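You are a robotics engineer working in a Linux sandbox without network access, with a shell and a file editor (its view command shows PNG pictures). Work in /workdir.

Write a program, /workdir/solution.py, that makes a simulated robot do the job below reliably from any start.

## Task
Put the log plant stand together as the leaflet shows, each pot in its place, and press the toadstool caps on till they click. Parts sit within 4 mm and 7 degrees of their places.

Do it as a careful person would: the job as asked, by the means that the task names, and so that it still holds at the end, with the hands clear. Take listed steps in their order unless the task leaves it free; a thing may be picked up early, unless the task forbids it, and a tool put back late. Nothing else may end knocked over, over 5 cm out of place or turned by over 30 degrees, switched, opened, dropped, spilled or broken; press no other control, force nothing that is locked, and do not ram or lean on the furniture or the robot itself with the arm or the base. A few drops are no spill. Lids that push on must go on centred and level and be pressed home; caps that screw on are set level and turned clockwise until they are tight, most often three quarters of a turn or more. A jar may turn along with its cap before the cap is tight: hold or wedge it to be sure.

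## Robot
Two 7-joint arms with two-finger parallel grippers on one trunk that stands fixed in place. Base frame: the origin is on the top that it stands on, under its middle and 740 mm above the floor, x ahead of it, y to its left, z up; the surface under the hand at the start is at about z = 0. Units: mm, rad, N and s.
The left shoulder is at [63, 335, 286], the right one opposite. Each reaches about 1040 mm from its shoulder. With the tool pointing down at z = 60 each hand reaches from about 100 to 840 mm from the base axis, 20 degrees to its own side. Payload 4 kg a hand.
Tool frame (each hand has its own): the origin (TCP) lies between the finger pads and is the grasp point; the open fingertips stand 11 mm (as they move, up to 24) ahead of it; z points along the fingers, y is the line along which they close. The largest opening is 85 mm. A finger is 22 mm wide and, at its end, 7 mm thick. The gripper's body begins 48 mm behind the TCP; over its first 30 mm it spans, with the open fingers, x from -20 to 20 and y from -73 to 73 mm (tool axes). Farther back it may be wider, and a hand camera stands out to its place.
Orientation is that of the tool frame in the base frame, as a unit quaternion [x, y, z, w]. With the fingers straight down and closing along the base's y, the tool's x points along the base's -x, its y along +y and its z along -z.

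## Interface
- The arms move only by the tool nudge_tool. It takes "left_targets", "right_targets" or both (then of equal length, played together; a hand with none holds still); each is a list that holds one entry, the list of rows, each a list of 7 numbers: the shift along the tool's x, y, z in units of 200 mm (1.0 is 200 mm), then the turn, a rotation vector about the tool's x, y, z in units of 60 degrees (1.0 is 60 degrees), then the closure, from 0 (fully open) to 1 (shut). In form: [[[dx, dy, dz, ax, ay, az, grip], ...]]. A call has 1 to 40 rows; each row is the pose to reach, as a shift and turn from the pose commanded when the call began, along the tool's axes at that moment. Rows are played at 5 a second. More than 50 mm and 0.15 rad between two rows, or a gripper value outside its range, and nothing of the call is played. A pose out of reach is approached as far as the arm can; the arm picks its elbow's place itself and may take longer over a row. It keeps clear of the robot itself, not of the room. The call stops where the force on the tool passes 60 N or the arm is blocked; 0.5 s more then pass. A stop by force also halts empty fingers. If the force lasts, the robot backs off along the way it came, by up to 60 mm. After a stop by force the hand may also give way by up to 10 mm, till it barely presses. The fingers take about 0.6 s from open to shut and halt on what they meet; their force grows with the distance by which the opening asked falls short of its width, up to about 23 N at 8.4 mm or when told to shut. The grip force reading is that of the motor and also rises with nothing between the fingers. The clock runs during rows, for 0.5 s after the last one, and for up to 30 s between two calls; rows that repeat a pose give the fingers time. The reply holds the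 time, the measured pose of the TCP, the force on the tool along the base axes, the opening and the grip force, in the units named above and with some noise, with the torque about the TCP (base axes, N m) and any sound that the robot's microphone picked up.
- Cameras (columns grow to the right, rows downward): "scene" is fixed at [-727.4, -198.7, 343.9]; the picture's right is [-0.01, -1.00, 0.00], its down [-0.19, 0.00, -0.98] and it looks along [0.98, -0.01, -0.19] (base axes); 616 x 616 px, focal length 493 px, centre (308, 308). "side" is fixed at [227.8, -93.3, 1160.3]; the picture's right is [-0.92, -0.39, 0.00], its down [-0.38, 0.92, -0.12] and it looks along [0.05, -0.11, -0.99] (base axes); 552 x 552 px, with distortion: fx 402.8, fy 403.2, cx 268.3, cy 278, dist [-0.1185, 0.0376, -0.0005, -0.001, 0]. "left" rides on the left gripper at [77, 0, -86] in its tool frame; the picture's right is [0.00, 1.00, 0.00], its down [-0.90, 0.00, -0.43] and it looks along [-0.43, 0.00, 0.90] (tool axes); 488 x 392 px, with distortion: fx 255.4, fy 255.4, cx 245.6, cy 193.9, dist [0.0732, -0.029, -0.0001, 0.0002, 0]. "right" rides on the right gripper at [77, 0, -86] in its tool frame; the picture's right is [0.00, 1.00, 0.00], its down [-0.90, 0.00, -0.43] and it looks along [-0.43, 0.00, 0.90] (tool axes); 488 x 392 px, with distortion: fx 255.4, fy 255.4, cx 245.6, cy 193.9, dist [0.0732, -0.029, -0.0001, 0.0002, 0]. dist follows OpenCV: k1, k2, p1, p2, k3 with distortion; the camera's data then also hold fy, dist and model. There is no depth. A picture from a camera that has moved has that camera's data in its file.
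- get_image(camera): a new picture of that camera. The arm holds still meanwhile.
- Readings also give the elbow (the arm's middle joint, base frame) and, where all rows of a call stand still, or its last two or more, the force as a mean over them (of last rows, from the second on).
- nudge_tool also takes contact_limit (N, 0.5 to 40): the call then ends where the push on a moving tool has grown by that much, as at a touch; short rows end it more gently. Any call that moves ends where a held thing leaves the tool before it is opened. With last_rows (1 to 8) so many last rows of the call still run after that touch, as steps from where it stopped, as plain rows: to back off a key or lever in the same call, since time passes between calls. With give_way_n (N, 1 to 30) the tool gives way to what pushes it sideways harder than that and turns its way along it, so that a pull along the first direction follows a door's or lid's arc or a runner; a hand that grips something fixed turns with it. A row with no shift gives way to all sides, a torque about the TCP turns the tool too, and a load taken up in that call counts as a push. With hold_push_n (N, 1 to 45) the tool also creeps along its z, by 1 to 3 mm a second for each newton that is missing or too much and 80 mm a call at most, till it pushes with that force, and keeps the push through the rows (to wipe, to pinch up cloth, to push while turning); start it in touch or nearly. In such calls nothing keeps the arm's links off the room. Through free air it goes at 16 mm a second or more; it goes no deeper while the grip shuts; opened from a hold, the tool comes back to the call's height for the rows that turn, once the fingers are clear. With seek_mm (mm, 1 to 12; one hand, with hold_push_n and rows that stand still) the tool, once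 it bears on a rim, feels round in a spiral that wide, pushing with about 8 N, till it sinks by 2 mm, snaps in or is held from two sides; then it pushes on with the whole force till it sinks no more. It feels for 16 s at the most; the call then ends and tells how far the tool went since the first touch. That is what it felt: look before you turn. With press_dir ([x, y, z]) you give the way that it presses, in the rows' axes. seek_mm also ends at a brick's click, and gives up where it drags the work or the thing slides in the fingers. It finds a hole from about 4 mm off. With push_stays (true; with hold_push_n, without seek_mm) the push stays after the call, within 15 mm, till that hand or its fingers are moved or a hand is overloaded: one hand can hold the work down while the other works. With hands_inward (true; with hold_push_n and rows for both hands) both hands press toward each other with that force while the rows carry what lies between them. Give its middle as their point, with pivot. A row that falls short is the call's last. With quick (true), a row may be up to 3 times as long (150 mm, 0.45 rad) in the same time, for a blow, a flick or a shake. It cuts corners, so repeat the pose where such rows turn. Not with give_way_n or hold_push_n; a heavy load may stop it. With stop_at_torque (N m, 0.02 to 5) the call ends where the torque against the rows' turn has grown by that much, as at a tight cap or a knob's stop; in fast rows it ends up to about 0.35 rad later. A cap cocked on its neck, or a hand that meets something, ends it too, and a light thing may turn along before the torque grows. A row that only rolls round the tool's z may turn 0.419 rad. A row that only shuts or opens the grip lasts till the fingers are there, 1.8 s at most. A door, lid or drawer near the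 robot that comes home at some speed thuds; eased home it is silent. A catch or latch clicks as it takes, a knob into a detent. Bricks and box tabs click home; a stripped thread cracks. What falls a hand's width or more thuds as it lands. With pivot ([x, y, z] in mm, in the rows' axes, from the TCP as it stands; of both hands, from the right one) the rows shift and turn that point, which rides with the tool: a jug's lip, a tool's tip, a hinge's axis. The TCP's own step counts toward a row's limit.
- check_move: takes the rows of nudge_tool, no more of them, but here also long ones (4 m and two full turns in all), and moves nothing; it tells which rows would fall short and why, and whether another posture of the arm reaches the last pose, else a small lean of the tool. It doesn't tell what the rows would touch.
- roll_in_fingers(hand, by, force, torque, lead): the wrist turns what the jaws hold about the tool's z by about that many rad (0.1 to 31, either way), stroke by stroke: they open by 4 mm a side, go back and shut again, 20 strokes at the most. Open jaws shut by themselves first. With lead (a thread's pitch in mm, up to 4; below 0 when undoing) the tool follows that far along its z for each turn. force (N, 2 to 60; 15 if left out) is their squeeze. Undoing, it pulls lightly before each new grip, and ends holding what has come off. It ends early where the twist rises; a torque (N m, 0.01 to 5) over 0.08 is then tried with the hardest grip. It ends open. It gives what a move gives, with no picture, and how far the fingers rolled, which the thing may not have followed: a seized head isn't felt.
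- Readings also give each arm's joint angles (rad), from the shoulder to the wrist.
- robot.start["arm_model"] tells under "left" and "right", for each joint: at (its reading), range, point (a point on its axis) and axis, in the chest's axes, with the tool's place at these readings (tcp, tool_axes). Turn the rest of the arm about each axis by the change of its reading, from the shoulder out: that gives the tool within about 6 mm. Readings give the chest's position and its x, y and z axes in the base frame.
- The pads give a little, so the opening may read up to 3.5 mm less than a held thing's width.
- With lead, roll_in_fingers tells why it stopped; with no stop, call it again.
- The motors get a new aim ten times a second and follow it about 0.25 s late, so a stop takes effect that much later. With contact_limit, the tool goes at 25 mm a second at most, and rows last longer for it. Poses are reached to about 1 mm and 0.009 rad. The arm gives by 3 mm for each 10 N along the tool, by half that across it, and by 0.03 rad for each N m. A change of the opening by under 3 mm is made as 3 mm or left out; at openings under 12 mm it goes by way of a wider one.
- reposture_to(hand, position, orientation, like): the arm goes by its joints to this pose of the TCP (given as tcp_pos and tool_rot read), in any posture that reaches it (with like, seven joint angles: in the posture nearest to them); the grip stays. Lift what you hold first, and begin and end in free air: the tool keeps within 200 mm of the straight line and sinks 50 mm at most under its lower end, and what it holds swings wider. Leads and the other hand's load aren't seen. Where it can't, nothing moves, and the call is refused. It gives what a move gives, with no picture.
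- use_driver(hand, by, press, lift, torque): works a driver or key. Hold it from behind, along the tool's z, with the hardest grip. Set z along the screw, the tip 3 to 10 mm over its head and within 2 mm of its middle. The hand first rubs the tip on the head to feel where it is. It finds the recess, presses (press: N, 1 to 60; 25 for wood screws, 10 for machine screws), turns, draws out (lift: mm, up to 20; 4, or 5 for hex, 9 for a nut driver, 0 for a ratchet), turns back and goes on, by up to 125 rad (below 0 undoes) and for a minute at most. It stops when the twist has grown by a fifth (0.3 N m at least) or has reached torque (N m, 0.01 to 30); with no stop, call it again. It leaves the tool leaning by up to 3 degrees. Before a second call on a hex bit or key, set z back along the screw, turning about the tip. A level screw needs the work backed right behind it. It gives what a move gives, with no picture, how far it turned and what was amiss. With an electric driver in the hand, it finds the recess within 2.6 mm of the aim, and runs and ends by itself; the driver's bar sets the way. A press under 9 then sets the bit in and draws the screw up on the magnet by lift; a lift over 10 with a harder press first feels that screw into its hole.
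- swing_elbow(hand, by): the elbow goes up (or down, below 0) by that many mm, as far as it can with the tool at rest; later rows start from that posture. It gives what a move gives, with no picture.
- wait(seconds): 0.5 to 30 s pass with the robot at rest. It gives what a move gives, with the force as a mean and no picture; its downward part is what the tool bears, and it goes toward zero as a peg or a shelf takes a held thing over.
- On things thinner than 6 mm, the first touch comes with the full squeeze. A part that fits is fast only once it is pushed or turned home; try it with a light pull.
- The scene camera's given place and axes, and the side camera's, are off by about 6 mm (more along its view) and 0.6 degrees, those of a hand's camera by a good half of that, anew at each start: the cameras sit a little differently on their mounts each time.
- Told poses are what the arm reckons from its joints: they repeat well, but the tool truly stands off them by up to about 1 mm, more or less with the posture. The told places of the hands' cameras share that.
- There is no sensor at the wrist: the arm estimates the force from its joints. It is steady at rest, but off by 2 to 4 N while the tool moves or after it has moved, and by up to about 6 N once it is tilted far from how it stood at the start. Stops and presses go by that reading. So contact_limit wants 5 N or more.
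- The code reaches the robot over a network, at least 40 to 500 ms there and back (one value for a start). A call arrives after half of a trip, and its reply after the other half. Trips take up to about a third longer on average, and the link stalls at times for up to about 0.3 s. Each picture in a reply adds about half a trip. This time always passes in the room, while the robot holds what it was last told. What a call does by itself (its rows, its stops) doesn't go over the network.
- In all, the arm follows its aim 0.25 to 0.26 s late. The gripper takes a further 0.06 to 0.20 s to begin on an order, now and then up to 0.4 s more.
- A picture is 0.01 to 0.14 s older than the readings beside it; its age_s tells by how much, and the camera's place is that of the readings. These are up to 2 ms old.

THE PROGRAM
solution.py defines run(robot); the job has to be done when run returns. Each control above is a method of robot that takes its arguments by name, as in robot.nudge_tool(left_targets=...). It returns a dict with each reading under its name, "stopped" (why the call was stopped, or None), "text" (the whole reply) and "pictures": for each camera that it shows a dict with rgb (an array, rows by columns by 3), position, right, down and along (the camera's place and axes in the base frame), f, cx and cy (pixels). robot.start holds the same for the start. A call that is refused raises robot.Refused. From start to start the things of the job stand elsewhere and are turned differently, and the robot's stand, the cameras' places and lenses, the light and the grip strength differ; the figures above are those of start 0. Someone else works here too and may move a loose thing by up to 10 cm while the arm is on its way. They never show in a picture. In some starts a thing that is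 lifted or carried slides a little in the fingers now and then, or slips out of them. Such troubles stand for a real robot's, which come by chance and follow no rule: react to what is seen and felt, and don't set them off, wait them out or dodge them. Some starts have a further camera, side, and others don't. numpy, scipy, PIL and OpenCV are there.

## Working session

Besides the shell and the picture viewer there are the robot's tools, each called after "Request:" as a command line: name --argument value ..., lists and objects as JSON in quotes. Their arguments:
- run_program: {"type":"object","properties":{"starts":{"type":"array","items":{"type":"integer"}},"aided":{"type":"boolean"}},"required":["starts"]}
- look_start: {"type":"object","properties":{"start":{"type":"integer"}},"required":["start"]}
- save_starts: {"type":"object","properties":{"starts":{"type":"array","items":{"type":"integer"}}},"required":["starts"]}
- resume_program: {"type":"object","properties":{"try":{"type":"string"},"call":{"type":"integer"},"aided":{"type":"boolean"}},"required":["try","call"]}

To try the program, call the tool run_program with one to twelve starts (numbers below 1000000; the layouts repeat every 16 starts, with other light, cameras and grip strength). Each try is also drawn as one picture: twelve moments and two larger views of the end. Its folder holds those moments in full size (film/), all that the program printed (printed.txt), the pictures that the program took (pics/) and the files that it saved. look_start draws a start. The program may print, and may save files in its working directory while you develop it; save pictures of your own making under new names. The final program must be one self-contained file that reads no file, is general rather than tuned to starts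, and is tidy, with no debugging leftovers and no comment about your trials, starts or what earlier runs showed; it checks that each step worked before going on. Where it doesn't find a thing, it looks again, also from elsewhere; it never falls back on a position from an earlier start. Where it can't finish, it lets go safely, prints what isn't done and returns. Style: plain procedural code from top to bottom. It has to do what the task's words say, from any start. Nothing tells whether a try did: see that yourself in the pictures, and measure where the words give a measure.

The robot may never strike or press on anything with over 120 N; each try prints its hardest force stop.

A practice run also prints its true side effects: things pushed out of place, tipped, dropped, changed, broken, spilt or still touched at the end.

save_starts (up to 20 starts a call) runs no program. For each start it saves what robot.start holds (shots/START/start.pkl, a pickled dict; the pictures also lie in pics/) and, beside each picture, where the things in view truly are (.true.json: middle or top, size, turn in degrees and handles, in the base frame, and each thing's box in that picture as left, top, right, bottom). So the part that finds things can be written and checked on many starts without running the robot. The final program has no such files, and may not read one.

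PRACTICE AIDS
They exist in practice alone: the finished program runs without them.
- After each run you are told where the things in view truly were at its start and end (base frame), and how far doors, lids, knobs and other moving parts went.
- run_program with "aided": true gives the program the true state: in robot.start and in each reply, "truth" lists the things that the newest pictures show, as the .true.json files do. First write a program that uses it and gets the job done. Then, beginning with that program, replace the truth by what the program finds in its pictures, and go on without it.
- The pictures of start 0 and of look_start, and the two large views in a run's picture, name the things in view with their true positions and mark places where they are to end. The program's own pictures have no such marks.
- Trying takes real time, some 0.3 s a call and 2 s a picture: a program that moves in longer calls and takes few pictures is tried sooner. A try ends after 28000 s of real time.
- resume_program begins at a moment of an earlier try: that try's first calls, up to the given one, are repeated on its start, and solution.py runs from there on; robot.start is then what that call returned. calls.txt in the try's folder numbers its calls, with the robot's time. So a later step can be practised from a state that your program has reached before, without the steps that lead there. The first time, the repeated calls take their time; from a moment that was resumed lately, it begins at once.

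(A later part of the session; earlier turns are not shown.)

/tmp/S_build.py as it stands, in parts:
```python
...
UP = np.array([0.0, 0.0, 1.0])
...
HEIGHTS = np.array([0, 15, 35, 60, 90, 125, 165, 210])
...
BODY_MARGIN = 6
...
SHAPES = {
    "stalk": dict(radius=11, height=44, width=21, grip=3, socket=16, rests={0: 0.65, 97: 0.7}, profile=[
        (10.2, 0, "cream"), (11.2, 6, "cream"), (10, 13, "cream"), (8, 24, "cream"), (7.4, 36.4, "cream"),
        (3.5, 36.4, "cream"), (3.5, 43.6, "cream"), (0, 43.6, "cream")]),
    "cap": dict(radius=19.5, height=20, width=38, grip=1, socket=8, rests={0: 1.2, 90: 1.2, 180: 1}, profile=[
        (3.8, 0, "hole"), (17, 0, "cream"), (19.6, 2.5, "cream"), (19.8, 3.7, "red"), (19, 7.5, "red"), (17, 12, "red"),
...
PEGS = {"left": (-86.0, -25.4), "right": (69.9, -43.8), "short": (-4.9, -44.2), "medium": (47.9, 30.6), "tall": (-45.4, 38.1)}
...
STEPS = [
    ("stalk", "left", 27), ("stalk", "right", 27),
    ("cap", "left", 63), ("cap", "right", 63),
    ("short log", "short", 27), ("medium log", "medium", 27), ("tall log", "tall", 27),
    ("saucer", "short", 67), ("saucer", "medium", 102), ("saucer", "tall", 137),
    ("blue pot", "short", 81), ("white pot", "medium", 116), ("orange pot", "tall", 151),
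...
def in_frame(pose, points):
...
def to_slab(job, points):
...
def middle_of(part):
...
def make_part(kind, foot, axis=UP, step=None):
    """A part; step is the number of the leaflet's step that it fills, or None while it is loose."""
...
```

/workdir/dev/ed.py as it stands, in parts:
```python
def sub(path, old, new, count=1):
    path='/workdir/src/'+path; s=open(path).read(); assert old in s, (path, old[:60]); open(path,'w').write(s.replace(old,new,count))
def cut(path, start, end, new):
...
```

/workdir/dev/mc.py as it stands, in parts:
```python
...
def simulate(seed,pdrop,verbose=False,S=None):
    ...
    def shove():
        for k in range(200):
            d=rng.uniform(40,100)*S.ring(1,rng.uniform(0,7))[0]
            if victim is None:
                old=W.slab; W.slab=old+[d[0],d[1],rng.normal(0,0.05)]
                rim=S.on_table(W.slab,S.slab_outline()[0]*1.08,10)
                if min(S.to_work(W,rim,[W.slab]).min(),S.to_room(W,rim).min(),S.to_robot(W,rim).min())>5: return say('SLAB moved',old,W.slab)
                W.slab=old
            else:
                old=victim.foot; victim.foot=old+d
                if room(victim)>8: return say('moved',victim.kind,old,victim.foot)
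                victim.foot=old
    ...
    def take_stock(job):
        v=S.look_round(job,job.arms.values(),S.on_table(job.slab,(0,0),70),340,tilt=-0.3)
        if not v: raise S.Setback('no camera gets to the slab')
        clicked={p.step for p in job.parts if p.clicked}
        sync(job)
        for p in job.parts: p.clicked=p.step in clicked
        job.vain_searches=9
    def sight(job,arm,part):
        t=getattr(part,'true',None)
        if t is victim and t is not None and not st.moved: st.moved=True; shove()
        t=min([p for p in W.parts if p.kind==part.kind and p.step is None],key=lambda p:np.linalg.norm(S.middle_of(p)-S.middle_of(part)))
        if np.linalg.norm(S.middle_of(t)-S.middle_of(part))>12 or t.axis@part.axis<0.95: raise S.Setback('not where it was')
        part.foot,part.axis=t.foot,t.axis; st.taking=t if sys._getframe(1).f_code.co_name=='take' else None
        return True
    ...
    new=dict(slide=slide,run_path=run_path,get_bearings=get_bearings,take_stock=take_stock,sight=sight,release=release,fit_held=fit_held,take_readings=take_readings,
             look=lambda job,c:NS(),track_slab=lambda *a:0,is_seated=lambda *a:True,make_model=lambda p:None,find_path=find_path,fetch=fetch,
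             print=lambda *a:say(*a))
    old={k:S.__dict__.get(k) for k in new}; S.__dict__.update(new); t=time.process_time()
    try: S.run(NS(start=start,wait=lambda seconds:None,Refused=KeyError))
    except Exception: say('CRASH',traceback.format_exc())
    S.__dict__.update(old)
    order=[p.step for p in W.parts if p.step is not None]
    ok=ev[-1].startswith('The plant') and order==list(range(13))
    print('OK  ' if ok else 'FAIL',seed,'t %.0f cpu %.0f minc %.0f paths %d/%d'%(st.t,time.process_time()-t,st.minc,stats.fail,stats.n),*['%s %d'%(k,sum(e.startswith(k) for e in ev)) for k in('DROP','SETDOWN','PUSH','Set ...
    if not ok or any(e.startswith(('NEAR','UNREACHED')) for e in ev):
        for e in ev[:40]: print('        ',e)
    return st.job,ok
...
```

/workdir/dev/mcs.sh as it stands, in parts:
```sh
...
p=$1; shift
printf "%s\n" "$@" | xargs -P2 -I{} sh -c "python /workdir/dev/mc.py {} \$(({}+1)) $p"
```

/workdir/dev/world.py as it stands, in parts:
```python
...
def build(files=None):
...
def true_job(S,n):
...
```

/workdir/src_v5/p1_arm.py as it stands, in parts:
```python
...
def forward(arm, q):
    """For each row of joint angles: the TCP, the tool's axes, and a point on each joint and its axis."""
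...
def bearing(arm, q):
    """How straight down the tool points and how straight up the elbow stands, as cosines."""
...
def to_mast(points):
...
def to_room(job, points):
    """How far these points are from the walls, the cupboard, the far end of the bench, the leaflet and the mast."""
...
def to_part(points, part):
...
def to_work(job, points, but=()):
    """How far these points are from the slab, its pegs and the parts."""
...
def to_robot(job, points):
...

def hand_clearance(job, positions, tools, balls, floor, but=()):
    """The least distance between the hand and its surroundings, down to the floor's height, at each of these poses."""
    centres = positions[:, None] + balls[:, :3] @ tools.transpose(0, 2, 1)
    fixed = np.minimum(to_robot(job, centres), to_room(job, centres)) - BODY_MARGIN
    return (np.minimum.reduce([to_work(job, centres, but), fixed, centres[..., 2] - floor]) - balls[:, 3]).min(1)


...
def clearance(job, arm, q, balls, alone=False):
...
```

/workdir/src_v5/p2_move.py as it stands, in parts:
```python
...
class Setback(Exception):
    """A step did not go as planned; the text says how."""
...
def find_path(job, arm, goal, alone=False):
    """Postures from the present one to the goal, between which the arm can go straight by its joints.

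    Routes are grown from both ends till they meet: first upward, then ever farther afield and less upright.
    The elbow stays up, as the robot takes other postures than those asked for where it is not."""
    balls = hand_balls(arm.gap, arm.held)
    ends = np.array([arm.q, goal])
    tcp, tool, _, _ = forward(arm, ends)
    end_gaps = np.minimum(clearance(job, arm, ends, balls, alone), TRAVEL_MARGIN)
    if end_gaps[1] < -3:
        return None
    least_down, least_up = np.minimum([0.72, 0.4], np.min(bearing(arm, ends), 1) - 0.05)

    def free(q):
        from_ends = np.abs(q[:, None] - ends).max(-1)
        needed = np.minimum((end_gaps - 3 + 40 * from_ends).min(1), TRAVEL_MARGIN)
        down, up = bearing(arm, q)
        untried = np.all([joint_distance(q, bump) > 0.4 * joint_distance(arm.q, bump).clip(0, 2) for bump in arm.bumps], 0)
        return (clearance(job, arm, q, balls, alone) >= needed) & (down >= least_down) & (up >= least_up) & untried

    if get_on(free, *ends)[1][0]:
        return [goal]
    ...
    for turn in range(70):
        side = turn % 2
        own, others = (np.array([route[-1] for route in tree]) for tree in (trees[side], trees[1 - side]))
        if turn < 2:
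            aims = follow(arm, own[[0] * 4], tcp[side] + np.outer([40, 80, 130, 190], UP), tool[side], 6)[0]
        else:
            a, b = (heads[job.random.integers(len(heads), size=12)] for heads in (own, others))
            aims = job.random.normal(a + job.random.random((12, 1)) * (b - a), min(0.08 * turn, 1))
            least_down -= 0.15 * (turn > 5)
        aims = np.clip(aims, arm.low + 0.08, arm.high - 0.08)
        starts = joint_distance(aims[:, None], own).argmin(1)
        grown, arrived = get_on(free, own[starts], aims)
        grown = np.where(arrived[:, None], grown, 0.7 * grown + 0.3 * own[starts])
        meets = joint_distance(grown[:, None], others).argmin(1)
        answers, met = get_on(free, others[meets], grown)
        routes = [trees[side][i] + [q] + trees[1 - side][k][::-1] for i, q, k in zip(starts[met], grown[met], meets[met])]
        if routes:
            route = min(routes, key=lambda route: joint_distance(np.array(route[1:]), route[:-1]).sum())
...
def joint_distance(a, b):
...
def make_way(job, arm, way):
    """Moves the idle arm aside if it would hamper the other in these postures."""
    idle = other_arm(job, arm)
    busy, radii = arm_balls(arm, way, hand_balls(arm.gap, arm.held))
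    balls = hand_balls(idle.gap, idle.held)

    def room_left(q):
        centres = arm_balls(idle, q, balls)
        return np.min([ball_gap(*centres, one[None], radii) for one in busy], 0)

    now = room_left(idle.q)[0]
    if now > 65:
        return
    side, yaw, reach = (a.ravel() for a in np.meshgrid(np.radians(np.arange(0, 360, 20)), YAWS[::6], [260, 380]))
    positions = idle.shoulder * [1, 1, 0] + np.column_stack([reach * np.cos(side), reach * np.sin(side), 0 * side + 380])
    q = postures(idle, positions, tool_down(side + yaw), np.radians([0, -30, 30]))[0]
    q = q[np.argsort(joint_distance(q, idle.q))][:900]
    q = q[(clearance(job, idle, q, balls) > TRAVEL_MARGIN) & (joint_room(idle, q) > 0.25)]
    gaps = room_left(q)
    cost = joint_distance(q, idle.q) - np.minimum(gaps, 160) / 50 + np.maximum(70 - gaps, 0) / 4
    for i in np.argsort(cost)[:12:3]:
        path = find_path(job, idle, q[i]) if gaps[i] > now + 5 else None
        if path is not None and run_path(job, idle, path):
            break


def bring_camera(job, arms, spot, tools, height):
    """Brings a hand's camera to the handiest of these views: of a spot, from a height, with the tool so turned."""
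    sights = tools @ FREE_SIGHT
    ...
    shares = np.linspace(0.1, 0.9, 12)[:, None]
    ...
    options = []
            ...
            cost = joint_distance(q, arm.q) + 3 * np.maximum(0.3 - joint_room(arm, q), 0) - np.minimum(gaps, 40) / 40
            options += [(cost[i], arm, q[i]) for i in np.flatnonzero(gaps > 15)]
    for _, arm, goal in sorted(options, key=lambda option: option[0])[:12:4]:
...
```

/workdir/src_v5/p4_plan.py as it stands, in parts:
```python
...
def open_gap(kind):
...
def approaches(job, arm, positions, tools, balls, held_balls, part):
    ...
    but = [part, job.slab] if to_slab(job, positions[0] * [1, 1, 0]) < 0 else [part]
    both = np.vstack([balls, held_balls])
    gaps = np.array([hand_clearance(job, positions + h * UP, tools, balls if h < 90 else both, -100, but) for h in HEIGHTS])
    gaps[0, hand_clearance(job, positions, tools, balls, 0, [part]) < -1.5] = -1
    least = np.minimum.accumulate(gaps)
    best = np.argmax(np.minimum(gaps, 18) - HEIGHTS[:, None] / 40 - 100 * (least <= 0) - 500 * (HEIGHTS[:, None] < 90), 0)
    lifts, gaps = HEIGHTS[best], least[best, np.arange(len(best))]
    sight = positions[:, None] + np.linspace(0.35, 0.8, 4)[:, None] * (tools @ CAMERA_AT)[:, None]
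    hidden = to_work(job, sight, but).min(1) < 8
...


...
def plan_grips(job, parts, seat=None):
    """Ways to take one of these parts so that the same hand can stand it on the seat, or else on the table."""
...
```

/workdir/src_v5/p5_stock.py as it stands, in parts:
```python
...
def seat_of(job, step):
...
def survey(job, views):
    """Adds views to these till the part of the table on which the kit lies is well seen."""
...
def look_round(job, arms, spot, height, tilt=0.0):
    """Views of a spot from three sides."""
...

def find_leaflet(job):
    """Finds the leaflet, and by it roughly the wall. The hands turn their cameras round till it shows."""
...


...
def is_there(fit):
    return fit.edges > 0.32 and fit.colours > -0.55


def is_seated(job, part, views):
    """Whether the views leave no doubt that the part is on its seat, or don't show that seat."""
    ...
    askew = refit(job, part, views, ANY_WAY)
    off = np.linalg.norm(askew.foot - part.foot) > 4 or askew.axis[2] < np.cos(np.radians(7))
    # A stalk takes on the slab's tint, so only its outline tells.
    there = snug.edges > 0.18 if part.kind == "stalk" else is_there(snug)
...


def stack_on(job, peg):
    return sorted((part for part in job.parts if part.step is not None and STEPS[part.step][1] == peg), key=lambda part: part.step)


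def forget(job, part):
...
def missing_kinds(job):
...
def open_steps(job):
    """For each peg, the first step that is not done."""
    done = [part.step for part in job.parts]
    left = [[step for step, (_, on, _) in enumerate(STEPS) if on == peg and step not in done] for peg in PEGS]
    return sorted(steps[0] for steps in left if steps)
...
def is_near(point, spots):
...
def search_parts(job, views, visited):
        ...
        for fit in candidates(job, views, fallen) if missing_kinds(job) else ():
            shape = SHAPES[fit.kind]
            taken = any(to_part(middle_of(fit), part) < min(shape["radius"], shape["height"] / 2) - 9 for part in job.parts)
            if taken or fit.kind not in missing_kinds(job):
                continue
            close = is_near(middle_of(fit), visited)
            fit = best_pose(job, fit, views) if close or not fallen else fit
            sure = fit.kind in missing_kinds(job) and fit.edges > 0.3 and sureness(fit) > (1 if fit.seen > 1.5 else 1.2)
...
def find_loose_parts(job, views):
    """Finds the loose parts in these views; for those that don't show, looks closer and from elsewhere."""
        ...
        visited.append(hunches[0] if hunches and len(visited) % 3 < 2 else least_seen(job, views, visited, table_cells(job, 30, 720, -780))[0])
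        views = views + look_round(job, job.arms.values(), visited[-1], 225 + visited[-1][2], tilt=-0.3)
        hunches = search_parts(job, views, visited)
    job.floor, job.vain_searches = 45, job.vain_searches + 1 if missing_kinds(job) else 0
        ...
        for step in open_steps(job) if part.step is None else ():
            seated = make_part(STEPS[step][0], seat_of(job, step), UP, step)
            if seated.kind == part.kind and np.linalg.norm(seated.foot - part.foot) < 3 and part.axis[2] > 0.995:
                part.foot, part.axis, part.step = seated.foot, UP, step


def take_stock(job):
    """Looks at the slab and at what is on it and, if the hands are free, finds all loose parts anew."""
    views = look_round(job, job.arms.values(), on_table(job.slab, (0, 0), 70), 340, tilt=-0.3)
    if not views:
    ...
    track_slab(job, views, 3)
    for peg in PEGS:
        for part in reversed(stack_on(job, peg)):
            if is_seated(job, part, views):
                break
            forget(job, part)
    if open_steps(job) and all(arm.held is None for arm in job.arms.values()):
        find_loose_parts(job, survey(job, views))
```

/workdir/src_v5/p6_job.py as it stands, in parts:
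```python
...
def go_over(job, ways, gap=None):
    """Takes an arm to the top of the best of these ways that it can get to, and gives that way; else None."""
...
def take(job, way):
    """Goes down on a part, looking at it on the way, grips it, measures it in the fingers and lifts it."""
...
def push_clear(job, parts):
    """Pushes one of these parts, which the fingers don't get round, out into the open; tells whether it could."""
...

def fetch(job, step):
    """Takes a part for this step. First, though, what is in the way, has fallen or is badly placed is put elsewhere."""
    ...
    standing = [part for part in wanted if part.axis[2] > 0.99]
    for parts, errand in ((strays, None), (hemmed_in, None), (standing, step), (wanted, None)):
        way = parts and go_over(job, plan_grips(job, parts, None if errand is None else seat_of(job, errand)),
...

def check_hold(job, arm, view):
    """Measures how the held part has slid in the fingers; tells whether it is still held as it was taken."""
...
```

View /workdir/view/v.png

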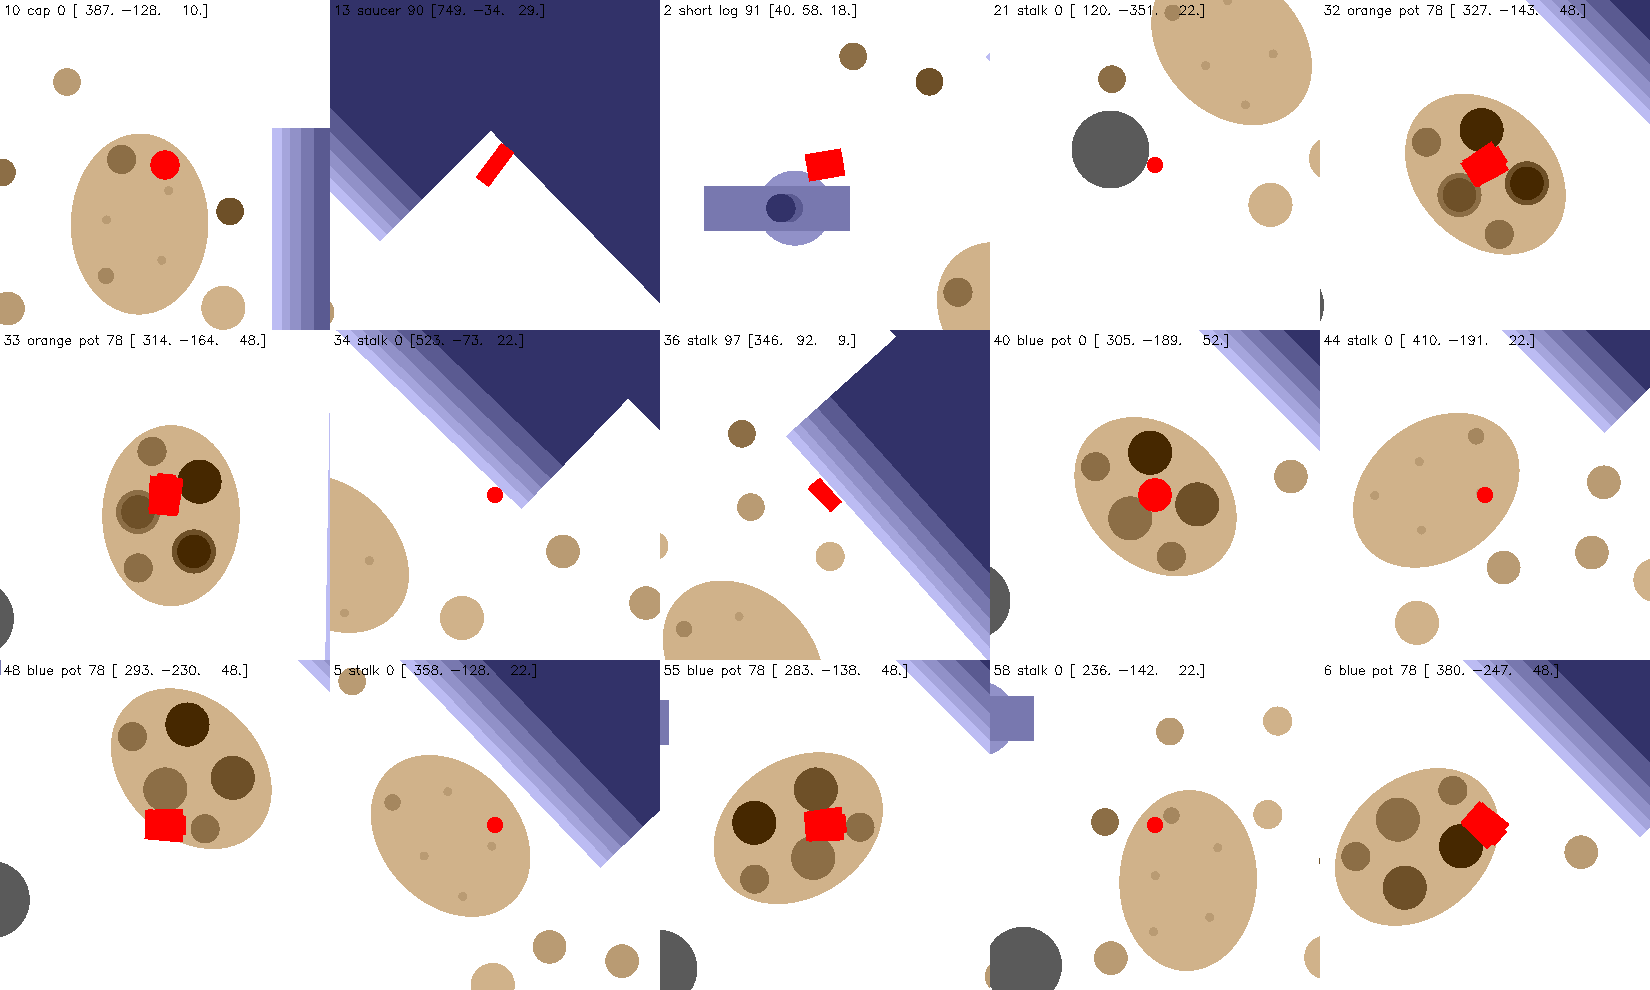

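```bash
cd /workdir/dev; cat > h6.py <<'E'
from rp import *
import re
S=build(); nrun=0; ntake=0
for d in sorted(sum([glob.glob(f'/workdir/runs/{r}_start*') for r in sys.argv[1:]],[])):
    n=int(d.split('start')[1]); job=true_job(S,n%16); nrun+=1
    L=open(d+'/printed.txt').read().split('\n'); what=''; trace=[]; last=-99
    for i,l in enumerate(L):
        m=re.match(r'    \d+ (\w+) +(.) (\S+) \[(.*?)\] F .*gap (\S+) (\S+)',l)
        b=re.search(r'best moved \[.*?\] (.*?) mid',l)
        if b: what=b[1]
        if m:
            p=np.array(m[4].split(','),float); gap=float(m[5])
            if 15<gap<60 and float(m[6])>12:
                if not trace or trace[-1][0]!=m[2]: trace=[]; ntake+=1
                trace.append((m[2],float(m[3]),p))
            elif 'left the tool' in l and trace and i>last+4:
                last=i; P=np.array([t[2] for t in trace]+[p])
                nxt=''
                for k in range(i,min(i+400,len(L))):
                    if L[k].startswith('>> fetch'):
                        nxt=next((x for x in L[k:k+60] if 'best moved' in x),''); break
                nx=re.search(r'\] (.*? mid \[.*?\] tilt \d+)',nxt)
                print(d[-11:],what,m[1],'from',P[0].round(),'at',p.round(),'path %.0f time %.1f'%(np.linalg.norm(np.diff(P,axis=0),axis=1).sum(),float(m[3])-trace[0][1]),'slab %.0f'%S.to_slab(job,p*[1,1,0]),'->',nx and nx[1])
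                trace=[]
            elif trace and m[2]==trace[-1][0]: trace=[]
print(nrun,ntake)
E
python h6.py 010 011 012 013 014 015 016 018
```

```text
011_start10  nudge from [400.  -4.  24.] at [400.  -3. 115.] path 90 time 1.6 slab 141 -> None
011_start10  repos from [ 475. -632.   24.] at [ 492. -458.  187.] path 280 time 3.3 slab 120 -> None
011_start11  nudge from [274. 224.  38.] at [274. 224. 129.] path 90 time 1.9 slab 163 -> None
/011_start2  nudge from [ 608. -363.   46.] at [ 608. -364.  137.] path 91 time 1.5 slab 195 -> None
/011_start6  nudge from [ 95. 136.  27.] at [ 95. 135. 117.] path 90 time 2.2 slab 355 -> None
/011_start6  nudge from [ 349. -490.   25.] at [ 350. -490.  115.] path 90 time 2.3 slab 121 -> None
/011_start7  repos from [ 656. -172.   47.] at [ 616. -148.  156.] path 140 time 3.5 slab 219 -> None
/011_start7  repos from [ 632. -157.   47.] at [ 579. -129.  167.] path 156 time 3.5 slab 184 -> None
012_start14  nudge from [ 369. -342.   26.] at [ 368. -342.  115.] path 89 time 2.3 slab 98 -> None
012_start21  nudge from [110. -34. 104.] at [109. -33. 227.] path 123 time 2.1 slab 56 -> None
013_start30 saucer nudge from [ 362. -353.   26.] at [ 363. -352.  115.] path 89 time 1.8 slab 107 -> tall log mid [ 255. -267.   17.] tilt 90
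015_start32 saucer repos from [ 352. -474.   23.] at [ 405. -323.  167.] path 258 time 6.2 slab 54 -> saucer mid [ 600. -476.   28.] tilt 86
015_start41 medium log nudge from [98. 70. 69.] at [ 98.  70. 159.] path 91 time 1.5 slab 186 -> medium log mid [157.  83.  16.] tilt 91
015_start41 medium log nudge from [176.  87.  33.] at [176.  87. 124.] path 91 time 1.6 slab 161 -> medium log mid [162. 100.  17.] tilt 91
016_start56 white pot repos from [ 730. -357.   45.] at [ 700. -316.  166.] path 150 time 3.8 slab 243 -> white pot mid [ 752. -409.   21.] tilt 78
018_start67 cap nudge from [ 710. -200.   25.] at [ 462. -524.   30.] path 735 time 13.1 slab 291 -> cap mid [ 468. -516.   10.] tilt 0
018_start69 cap nudge from [120. 188.  26.] at [120. 188. 117.] path 90 time 2.0 slab 232 -> cap mid [49. 78. 10.] tilt 0
018_start69 saucer repos from [ 328. -501.   23.] at [ -36. -139.  377.] path 866 time 18.6 slab 129 -> saucer mid [ -31. -231.   29.] tilt 91
018_start69 white pot repos from [ 625. -293.   47.] at [ 584. -532.  386.] path 1096 time 38.9 slab 287 -> white pot mid [ 436. -730.   21.] tilt 78
018_start69 white pot repos from [ 303. -553.   47.] at [ -57. -222.  196.] path 767 time 30.5 slab 165 -> orange pot mid [ 445. -305.   25.] tilt 0
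018_start70 blue pot nudge from [ 574. -400.   47.] at [ 575. -401.  137.] path 90 time 1.9 slab 207 -> blue pot mid [ 572. -393.   25.] tilt 0
67 731
```

```bash
cd /workdir/dev; cat ed.py; cat > /tmp/edit1.py <<'E'
import sys; sys.path.insert(0,'/workdir/dev')
def sub(f,a,b):
    p='/workdir/src/'+f; s=open(p).read(); assert s.count(a)==1,(f,a,s.count(a)); open(p,'w').write(s.replace(a,b))
# fingertips may come close to the fixed things
sub('p1_arm.py','''    fixed = np.minimum(to_robot(job, centres), to_room(job, centres)) - BODY_MARGIN
''','''    fixed = np.minimum(to_robot(job, centres), to_room(job, centres)) - np.clip(balls[:, 3] - 4, 0, BODY_MARGIN)
''')
sub('p1_arm.py','''def hand_clearance(''','''def from_bench_edge(job, points):
    return in_frame(job.wall, points)[..., 1] + 800


def hand_clearance(''')
sub('p2_move.py','''    The elbow stays up, as the robot takes other postures than those asked for where it is not."""''',
'''    The elbow stays up, as the robot takes other postures than those asked for where it is not.
    A part is carried over the bench."""''')
sub('p2_move.py','''np.min(bearing(arm, ends), 1) - 0.05)
''','''np.min(bearing(arm, ends), 1) - 0.05)
    least_in = min(130, from_bench_edge(job, tcp).min() - 25)
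''')
sub('p2_move.py','''        return (clearance(job, arm, q, balls, alone) >= needed) & (down >= least_down) & (up >= least_up) & untried
''','''        over_bench = arm.held is None or from_bench_edge(job, forward(arm, q)[0]) > least_in
        return (clearance(job, arm, q, balls, alone) >= needed) & (down >= least_down) & (up >= least_up) & untried & over_bench
''')
sub('p2_move.py','''            least_down -= 0.15 * (turn > 5)
''','''            least_down, least_in = least_down - 0.15 * (turn > 5), least_in - 10 * (turn > 40)
''')
sub('p2_move.py','''    cost = joint_distance(q, idle.q) - np.minimum(gaps, 160) / 50 + np.maximum(70 - gaps, 0) / 4
''','''    cost = joint_distance(q, idle.q) - np.minimum(gaps, 160) / 50 + np.maximum(70 - gaps, 0) / 4
    cost += 5 * (idle.held is not None) * (from_bench_edge(job, forward(idle, q)[0]) < 150)
''')
sub('p2_move.py','''            options += [(cost[i], arm, q[i]) for i in np.flatnonzero(gaps > 15)]''',
'''            options += [(cost[i] + 5 * (arm.held is not None), arm, q[i]) for i in np.flatnonzero(gaps > 15)]''')
sub('p4_plan.py','''    both = np.vstack([balls, held_balls])
    gaps = np.array([hand_clearance(job, positions + h * UP, tools, balls if h < 90 else both, -100, but) for h in HEIGHTS])
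    gaps[0, hand_clearance(job, positions, tools, balls, 0, [part]) < -1.5] = -1
    least = np.minimum.accumulate(gaps)
    best = np.argmax(np.minimum(gaps, 18) - HEIGHTS[:, None] / 40 - 100 * (least <= 0) - 500 * (HEIGHTS[:, None] < 90), 0)
    lifts, gaps = HEIGHTS[best], least[best, np.arange(len(best))]
''','''    both, lifts = np.vstack([balls, held_balls]), HEIGHTS[HEIGHTS >= 90]
    gaps = np.array([hand_clearance(job, positions + h * UP, tools, balls, -100, but) for h in HEIGHTS])
    gaps[0, hand_clearance(job, positions, tools, balls, 0, [part]) < -1.5] = -1
    at_top = np.minimum(gaps[-len(lifts):], [hand_clearance(job, positions + h * UP, tools, held_balls, -100, but) for h in lifts])
    least = np.minimum(np.minimum.accumulate(gaps)[-len(lifts):], at_top + (0 if part is None else 12))
    best = np.argmax(np.minimum(at_top, 18) - lifts[:, None] / 40 - 100 * (least <= 0), 0)
    lifts, gaps = lifts[best], least[best, np.arange(len(best))]
''')
# seats
sub('p5_stock.py','''    return fit.edges > 0.32 and fit.colours > -0.55
''','''    return fit.edges + 0.55 * min(fit.colours, 0) > 0.26


def is_at(fit, seat):
    """Whether a fit is as near to a seat as the cameras can tell; a part that is not home stands high or askew."""
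    off = fit.foot - seat
    return np.hypot(*off[:2]) < 5.5 and -6 < off[2] < 3.5 and fit.axis[2] > np.cos(np.radians(7))
''')
sub('p5_stock.py','''    off = np.linalg.norm(askew.foot - part.foot) > 4 or askew.axis[2] < np.cos(np.radians(7))
''','''    off = not part.clicked and not is_at(askew, part.foot)
''')
sub('p5_stock.py','''def stack_on(job, peg):
    return sorted((part for part in job.parts if part.step is not None and STEPS[part.step][1] == peg), key=lambda part: part.step)
''','''def steps_done(job):
    return [part.step for part in job.parts if part.step is not None]


def topmost(job):
    """For each peg that has parts on it, the one on top."""
    stacks = [[part for part in job.parts if part.step is not None and STEPS[part.step][1] == peg] for peg in PEGS]
    return [max(stack, key=lambda part: part.step) for stack in stacks if stack]
''')
sub('p5_stock.py','''    done = [part.step for part in job.parts]
    left = [[step for step, (_, on, _) in enumerate(STEPS) if on == peg and step not in done] for peg in PEGS]''',
'''    left = [[step for step, (_, on, _) in enumerate(STEPS) if on == peg and step not in steps_done(job)] for peg in PEGS]''')
sub('p5_stock.py','''            shape = SHAPES[fit.kind]
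            taken = any(to_part(middle_of(fit), part) < min(shape["radius"], shape["height"] / 2) - 9 for part in job.parts)
            if taken or fit.kind not in missing_kinds(job):
                continue
''','''            shape, middle = SHAPES[fit.kind], middle_of(fit)
            room = min(to_robot(job, middle), to_mast(middle), *(to_part(middle, part) for part in job.parts))
            if room < min(shape["radius"], shape["height"] / 2) - 9 or fit.kind not in missing_kinds(job):
                continue
''')
sub('p5_stock.py','''            close = is_near(middle_of(fit), visited)
''','''            close = is_near(middle, visited)
''')
sub('p5_stock.py','''            seated = make_part(STEPS[step][0], seat_of(job, step), UP, step)
            if seated.kind == part.kind and np.linalg.norm(seated.foot - part.foot) < 3 and part.axis[2] > 0.995:
                part.foot, part.axis, part.step = seated.foot, UP, step
''','''            if STEPS[step][0] == part.kind and is_at(part, seat_of(job, step)):
                part.foot, part.axis, part.step = seat_of(job, step), UP, step
''')
sub('p5_stock.py','''        views = views + look_round(job, job.arms.values(), visited[-1], 225 + visited[-1][2], tilt=-0.3)
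''','''        views = views + look_closely(job, visited[-1])
''')
sub('p5_stock.py','''def find_leaflet(job):''','''def look_closely(job, spot):
    return look_round(job, job.arms.values(), spot, 225 + spot[2], tilt=-0.3)


def find_leaflet(job):''')
sub('p5_stock.py','''    """Looks at the slab and at what is on it and, if the hands are free, finds all loose parts anew."""
''','''    """Checks the slab and the topmost parts on it and, if the hands are free, finds all loose parts anew.

    Where a part has gone from its seat, the one under it is still to be checked."""
    built = len(steps_done(job))
''')
sub('p5_stock.py','''    for peg in PEGS:
        for part in reversed(stack_on(job, peg)):
            if is_seated(job, part, views):
                break
            forget(job, part)
    if open_steps(job) and all(arm.held is None for arm in job.arms.values()):
        find_loose_parts(job, survey(job, views))
''','''    for part in topmost(job):
        if not is_seated(job, part, views) and not is_seated(job, part, views + look_closely(job, middle_of(part))):
            forget(job, part)
    if open_steps(job) and all(arm.held is None for arm in job.arms.values()):
        find_loose_parts(job, survey(job, views))
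    job.stale = len(steps_done(job)) < built
''')
sub('p6_job.py','''        take_stock(job)
        job.stale, job.checked = False, holder is None
''','''        take_stock(job)
        job.checked = holder is None
''')
sub('p6_job.py','''def fetch(job, step):''','''def pick_up(job, parts, errand=None):
    """Takes one of these parts for a step, or else to be set down elsewhere; tells whether a hand got at one."""
    ways = plan_grips(job, parts, None if errand is None else seat_of(job, errand))
    way = go_over(job, ways, max(open_gap(part.kind) for part in parts))
    if way is not None:
        way.arm.errand = errand
        take(job, way)
    return way is not None


def make_room(job, parts):
    """Takes away a part that hems in one of these, off the stand if need be; tells whether it could."""
    over = np.array([middle_of(part) + 60 * UP for part in parts])
    movable = [part for part in job.parts if part.step is None] + [part for part in topmost(job) if part.kind != "cap"]
    near = [(to_part(over, other).min(), other) for other in movable if not any(other is part for part in parts)]
    return any(pick_up(job, [other]) for gap, other in sorted(near, key=lambda one: one[0]) if gap < 120)


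def fetch(job, step):''')
s=open('/workdir/src/p6_job.py').read()
a=s.index('    for parts, errand in ((strays, None)'); b=s.index('def check_hold')
s=s[:a]+'''    if strays and (pick_up(job, strays) or push_clear(job, strays) or make_room(job, strays)):
        return
    if hemmed_in and (pick_up(job, hemmed_in) or push_clear(job, hemmed_in)):
        return
    if standing and pick_up(job, standing, step):
        return
    if not (pick_up(job, wanted) or push_clear(job, wanted) or make_room(job, wanted)):
        raise Setback("no hand gets at the %s" % STEPS[step][0])


'''+s[b:]
open('/workdir/src/p6_job.py','w').write(s)
E
python /tmp/edit1.py; grep -n "stack_on" ../src/* *.py; python - <<'E'
s=open('/workdir/dev/mc.py').read()
s=s.replace("if min(S.to_work(W,rim,[W.slab]).min(),","if min(min(S.to_slab(W,p.foot)-S.SHAPES[p.kind]['radius'] for p in W.parts),S.to_work(W,rim,[W.slab]).min(),")
s=s.replace("        job.vain_searches=9\n","        job.vain_searches=9; job.stale=False\n")
s=s.replace("t=min([p for p in W.parts if p.kind==part.kind and p.step is None],","t=min([p for p in W.parts if p.kind==part.kind and (p.step is None)==(part.step is None)],")
s=s.replace("ok=ev[-1].startswith('The plant') and order==list(range(13))","ok=ev[-1].startswith('The plant') and sorted(order)==list(range(13))")
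open('/workdir/dev/mc.py','w').write(s)
E
python h1.py | grep -v "^    "
```

```text
def sub(path, old, new, count=1):
    path='/workdir/src/'+path; s=open(path).read(); assert old in s, (path, old[:60]); open(path,'w').write(s.replace(old,new,count))
def cut(path, start, end, new):
    path='/workdir/src/'+path; s=open(path).read(); a=s.index(start); b=s.index(end,a) if end else len(s); open(path,'w').write(s[:a]+new+s[b:])
g10.py:16:        tops=[S.stack_on(job,peg)[-1] for peg in S.PEGS if S.stack_on(job,peg)]
018_start66 cap [  86.1  -286.06   20.53] [ 0.44  0.9  -0.08] [  90.49 -277.11   19.76] robot 9.177265057686526 room 218.4204602587265
takes [[0, 0, 0, 0, 0, 0, 28, 28, 28], [0, 0, 0, 0, 0, 0, 37, 33, 32]]
push 0
push 0
018_start72 stalk [ 89.25 -37.02  12.6 ] [ 0.15  0.98 -0.12] [ 92.55 -15.43   9.93] robot 264.3400117349623 room 43.82368539942762
takes [[0, 0, 0, 0, 0, 0, 0, 0, 0], [0, 0, 0, 0, 0, 0, 0, 0, 0]]
push 0
push 0
```

```bash
cd /workdir; wc -l src/*.py src_v5/*.py solution.py; ls; ls dev; diff <(cat src_v5/p*.py) solution.py && echo same
```

```text
   125 src/p0_head.py
   245 src/p1_arm.py
   241 src/p2_move.py
   146 src/p3a_view.py
   129 src/p3b_model.py
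   127 src/p3c_room.py
   108 src/p3d_parts.py
   180 src/p4_plan.py
   252 src/p5_stock.py
   292 src/p6_job.py
   125 src_v5/p0_head.py
   241 src_v5/p1_arm.py
   237 src_v5/p2_move.py
   146 src_v5/p3a_view.py
   129 src_v5/p3b_model.py
   127 src_v5/p3c_room.py
   108 src_v5/p3d_parts.py
   179 src_v5/p4_plan.py
   236 src_v5/p5_stock.py
   275 src_v5/p6_job.py
  1803 solution.py
  5451 total
dev
pics
runs
shots
solution.py
src
src_v1
src_v2
src_v3
src_v4
src_v5
start0
view
aid.py
c1.py
c2.py
cal1.py
cal10.npy
cal2.py
cal3.pkl
cal3.py
cal4.py
classes.pkl
col1.py
common.py
cov.py
data.py
dist.py
e1.py
e10.py
e2.py
e3.py
e4.py
e5.py
e6.py
e7.py
e8.py
e9.py
ed.py
exlib.py
f1.py
f2.py
f3.py
f4.py
feas.py
g1.py
g10.py
g11.py
g12.py
g2.py
g3.py
g4.py
g5.py
g6.py
g7.py
g8.py
g9.py
h1.py
h2.py
h3.py
h4.py
h5.py
h6.py
inj.py
k1.py
k2.py
k3.py
kin.py
l1.py
l2.py
l3.py
leaf16.py
m1.py
mc.py
mcs.sh
mont.py
o1.py
o2.py
o3.py
o4.py
outline.pkl
outline2.pkl
r1.py
r2.py
r3.py
r4.py
rp.py
s1.py
s2.py
scat.py
spy.py
stuck.py
sum.py
t1.py
t2.py
t3.py
v1.py
v2.py
world.py
xl.py
same
```

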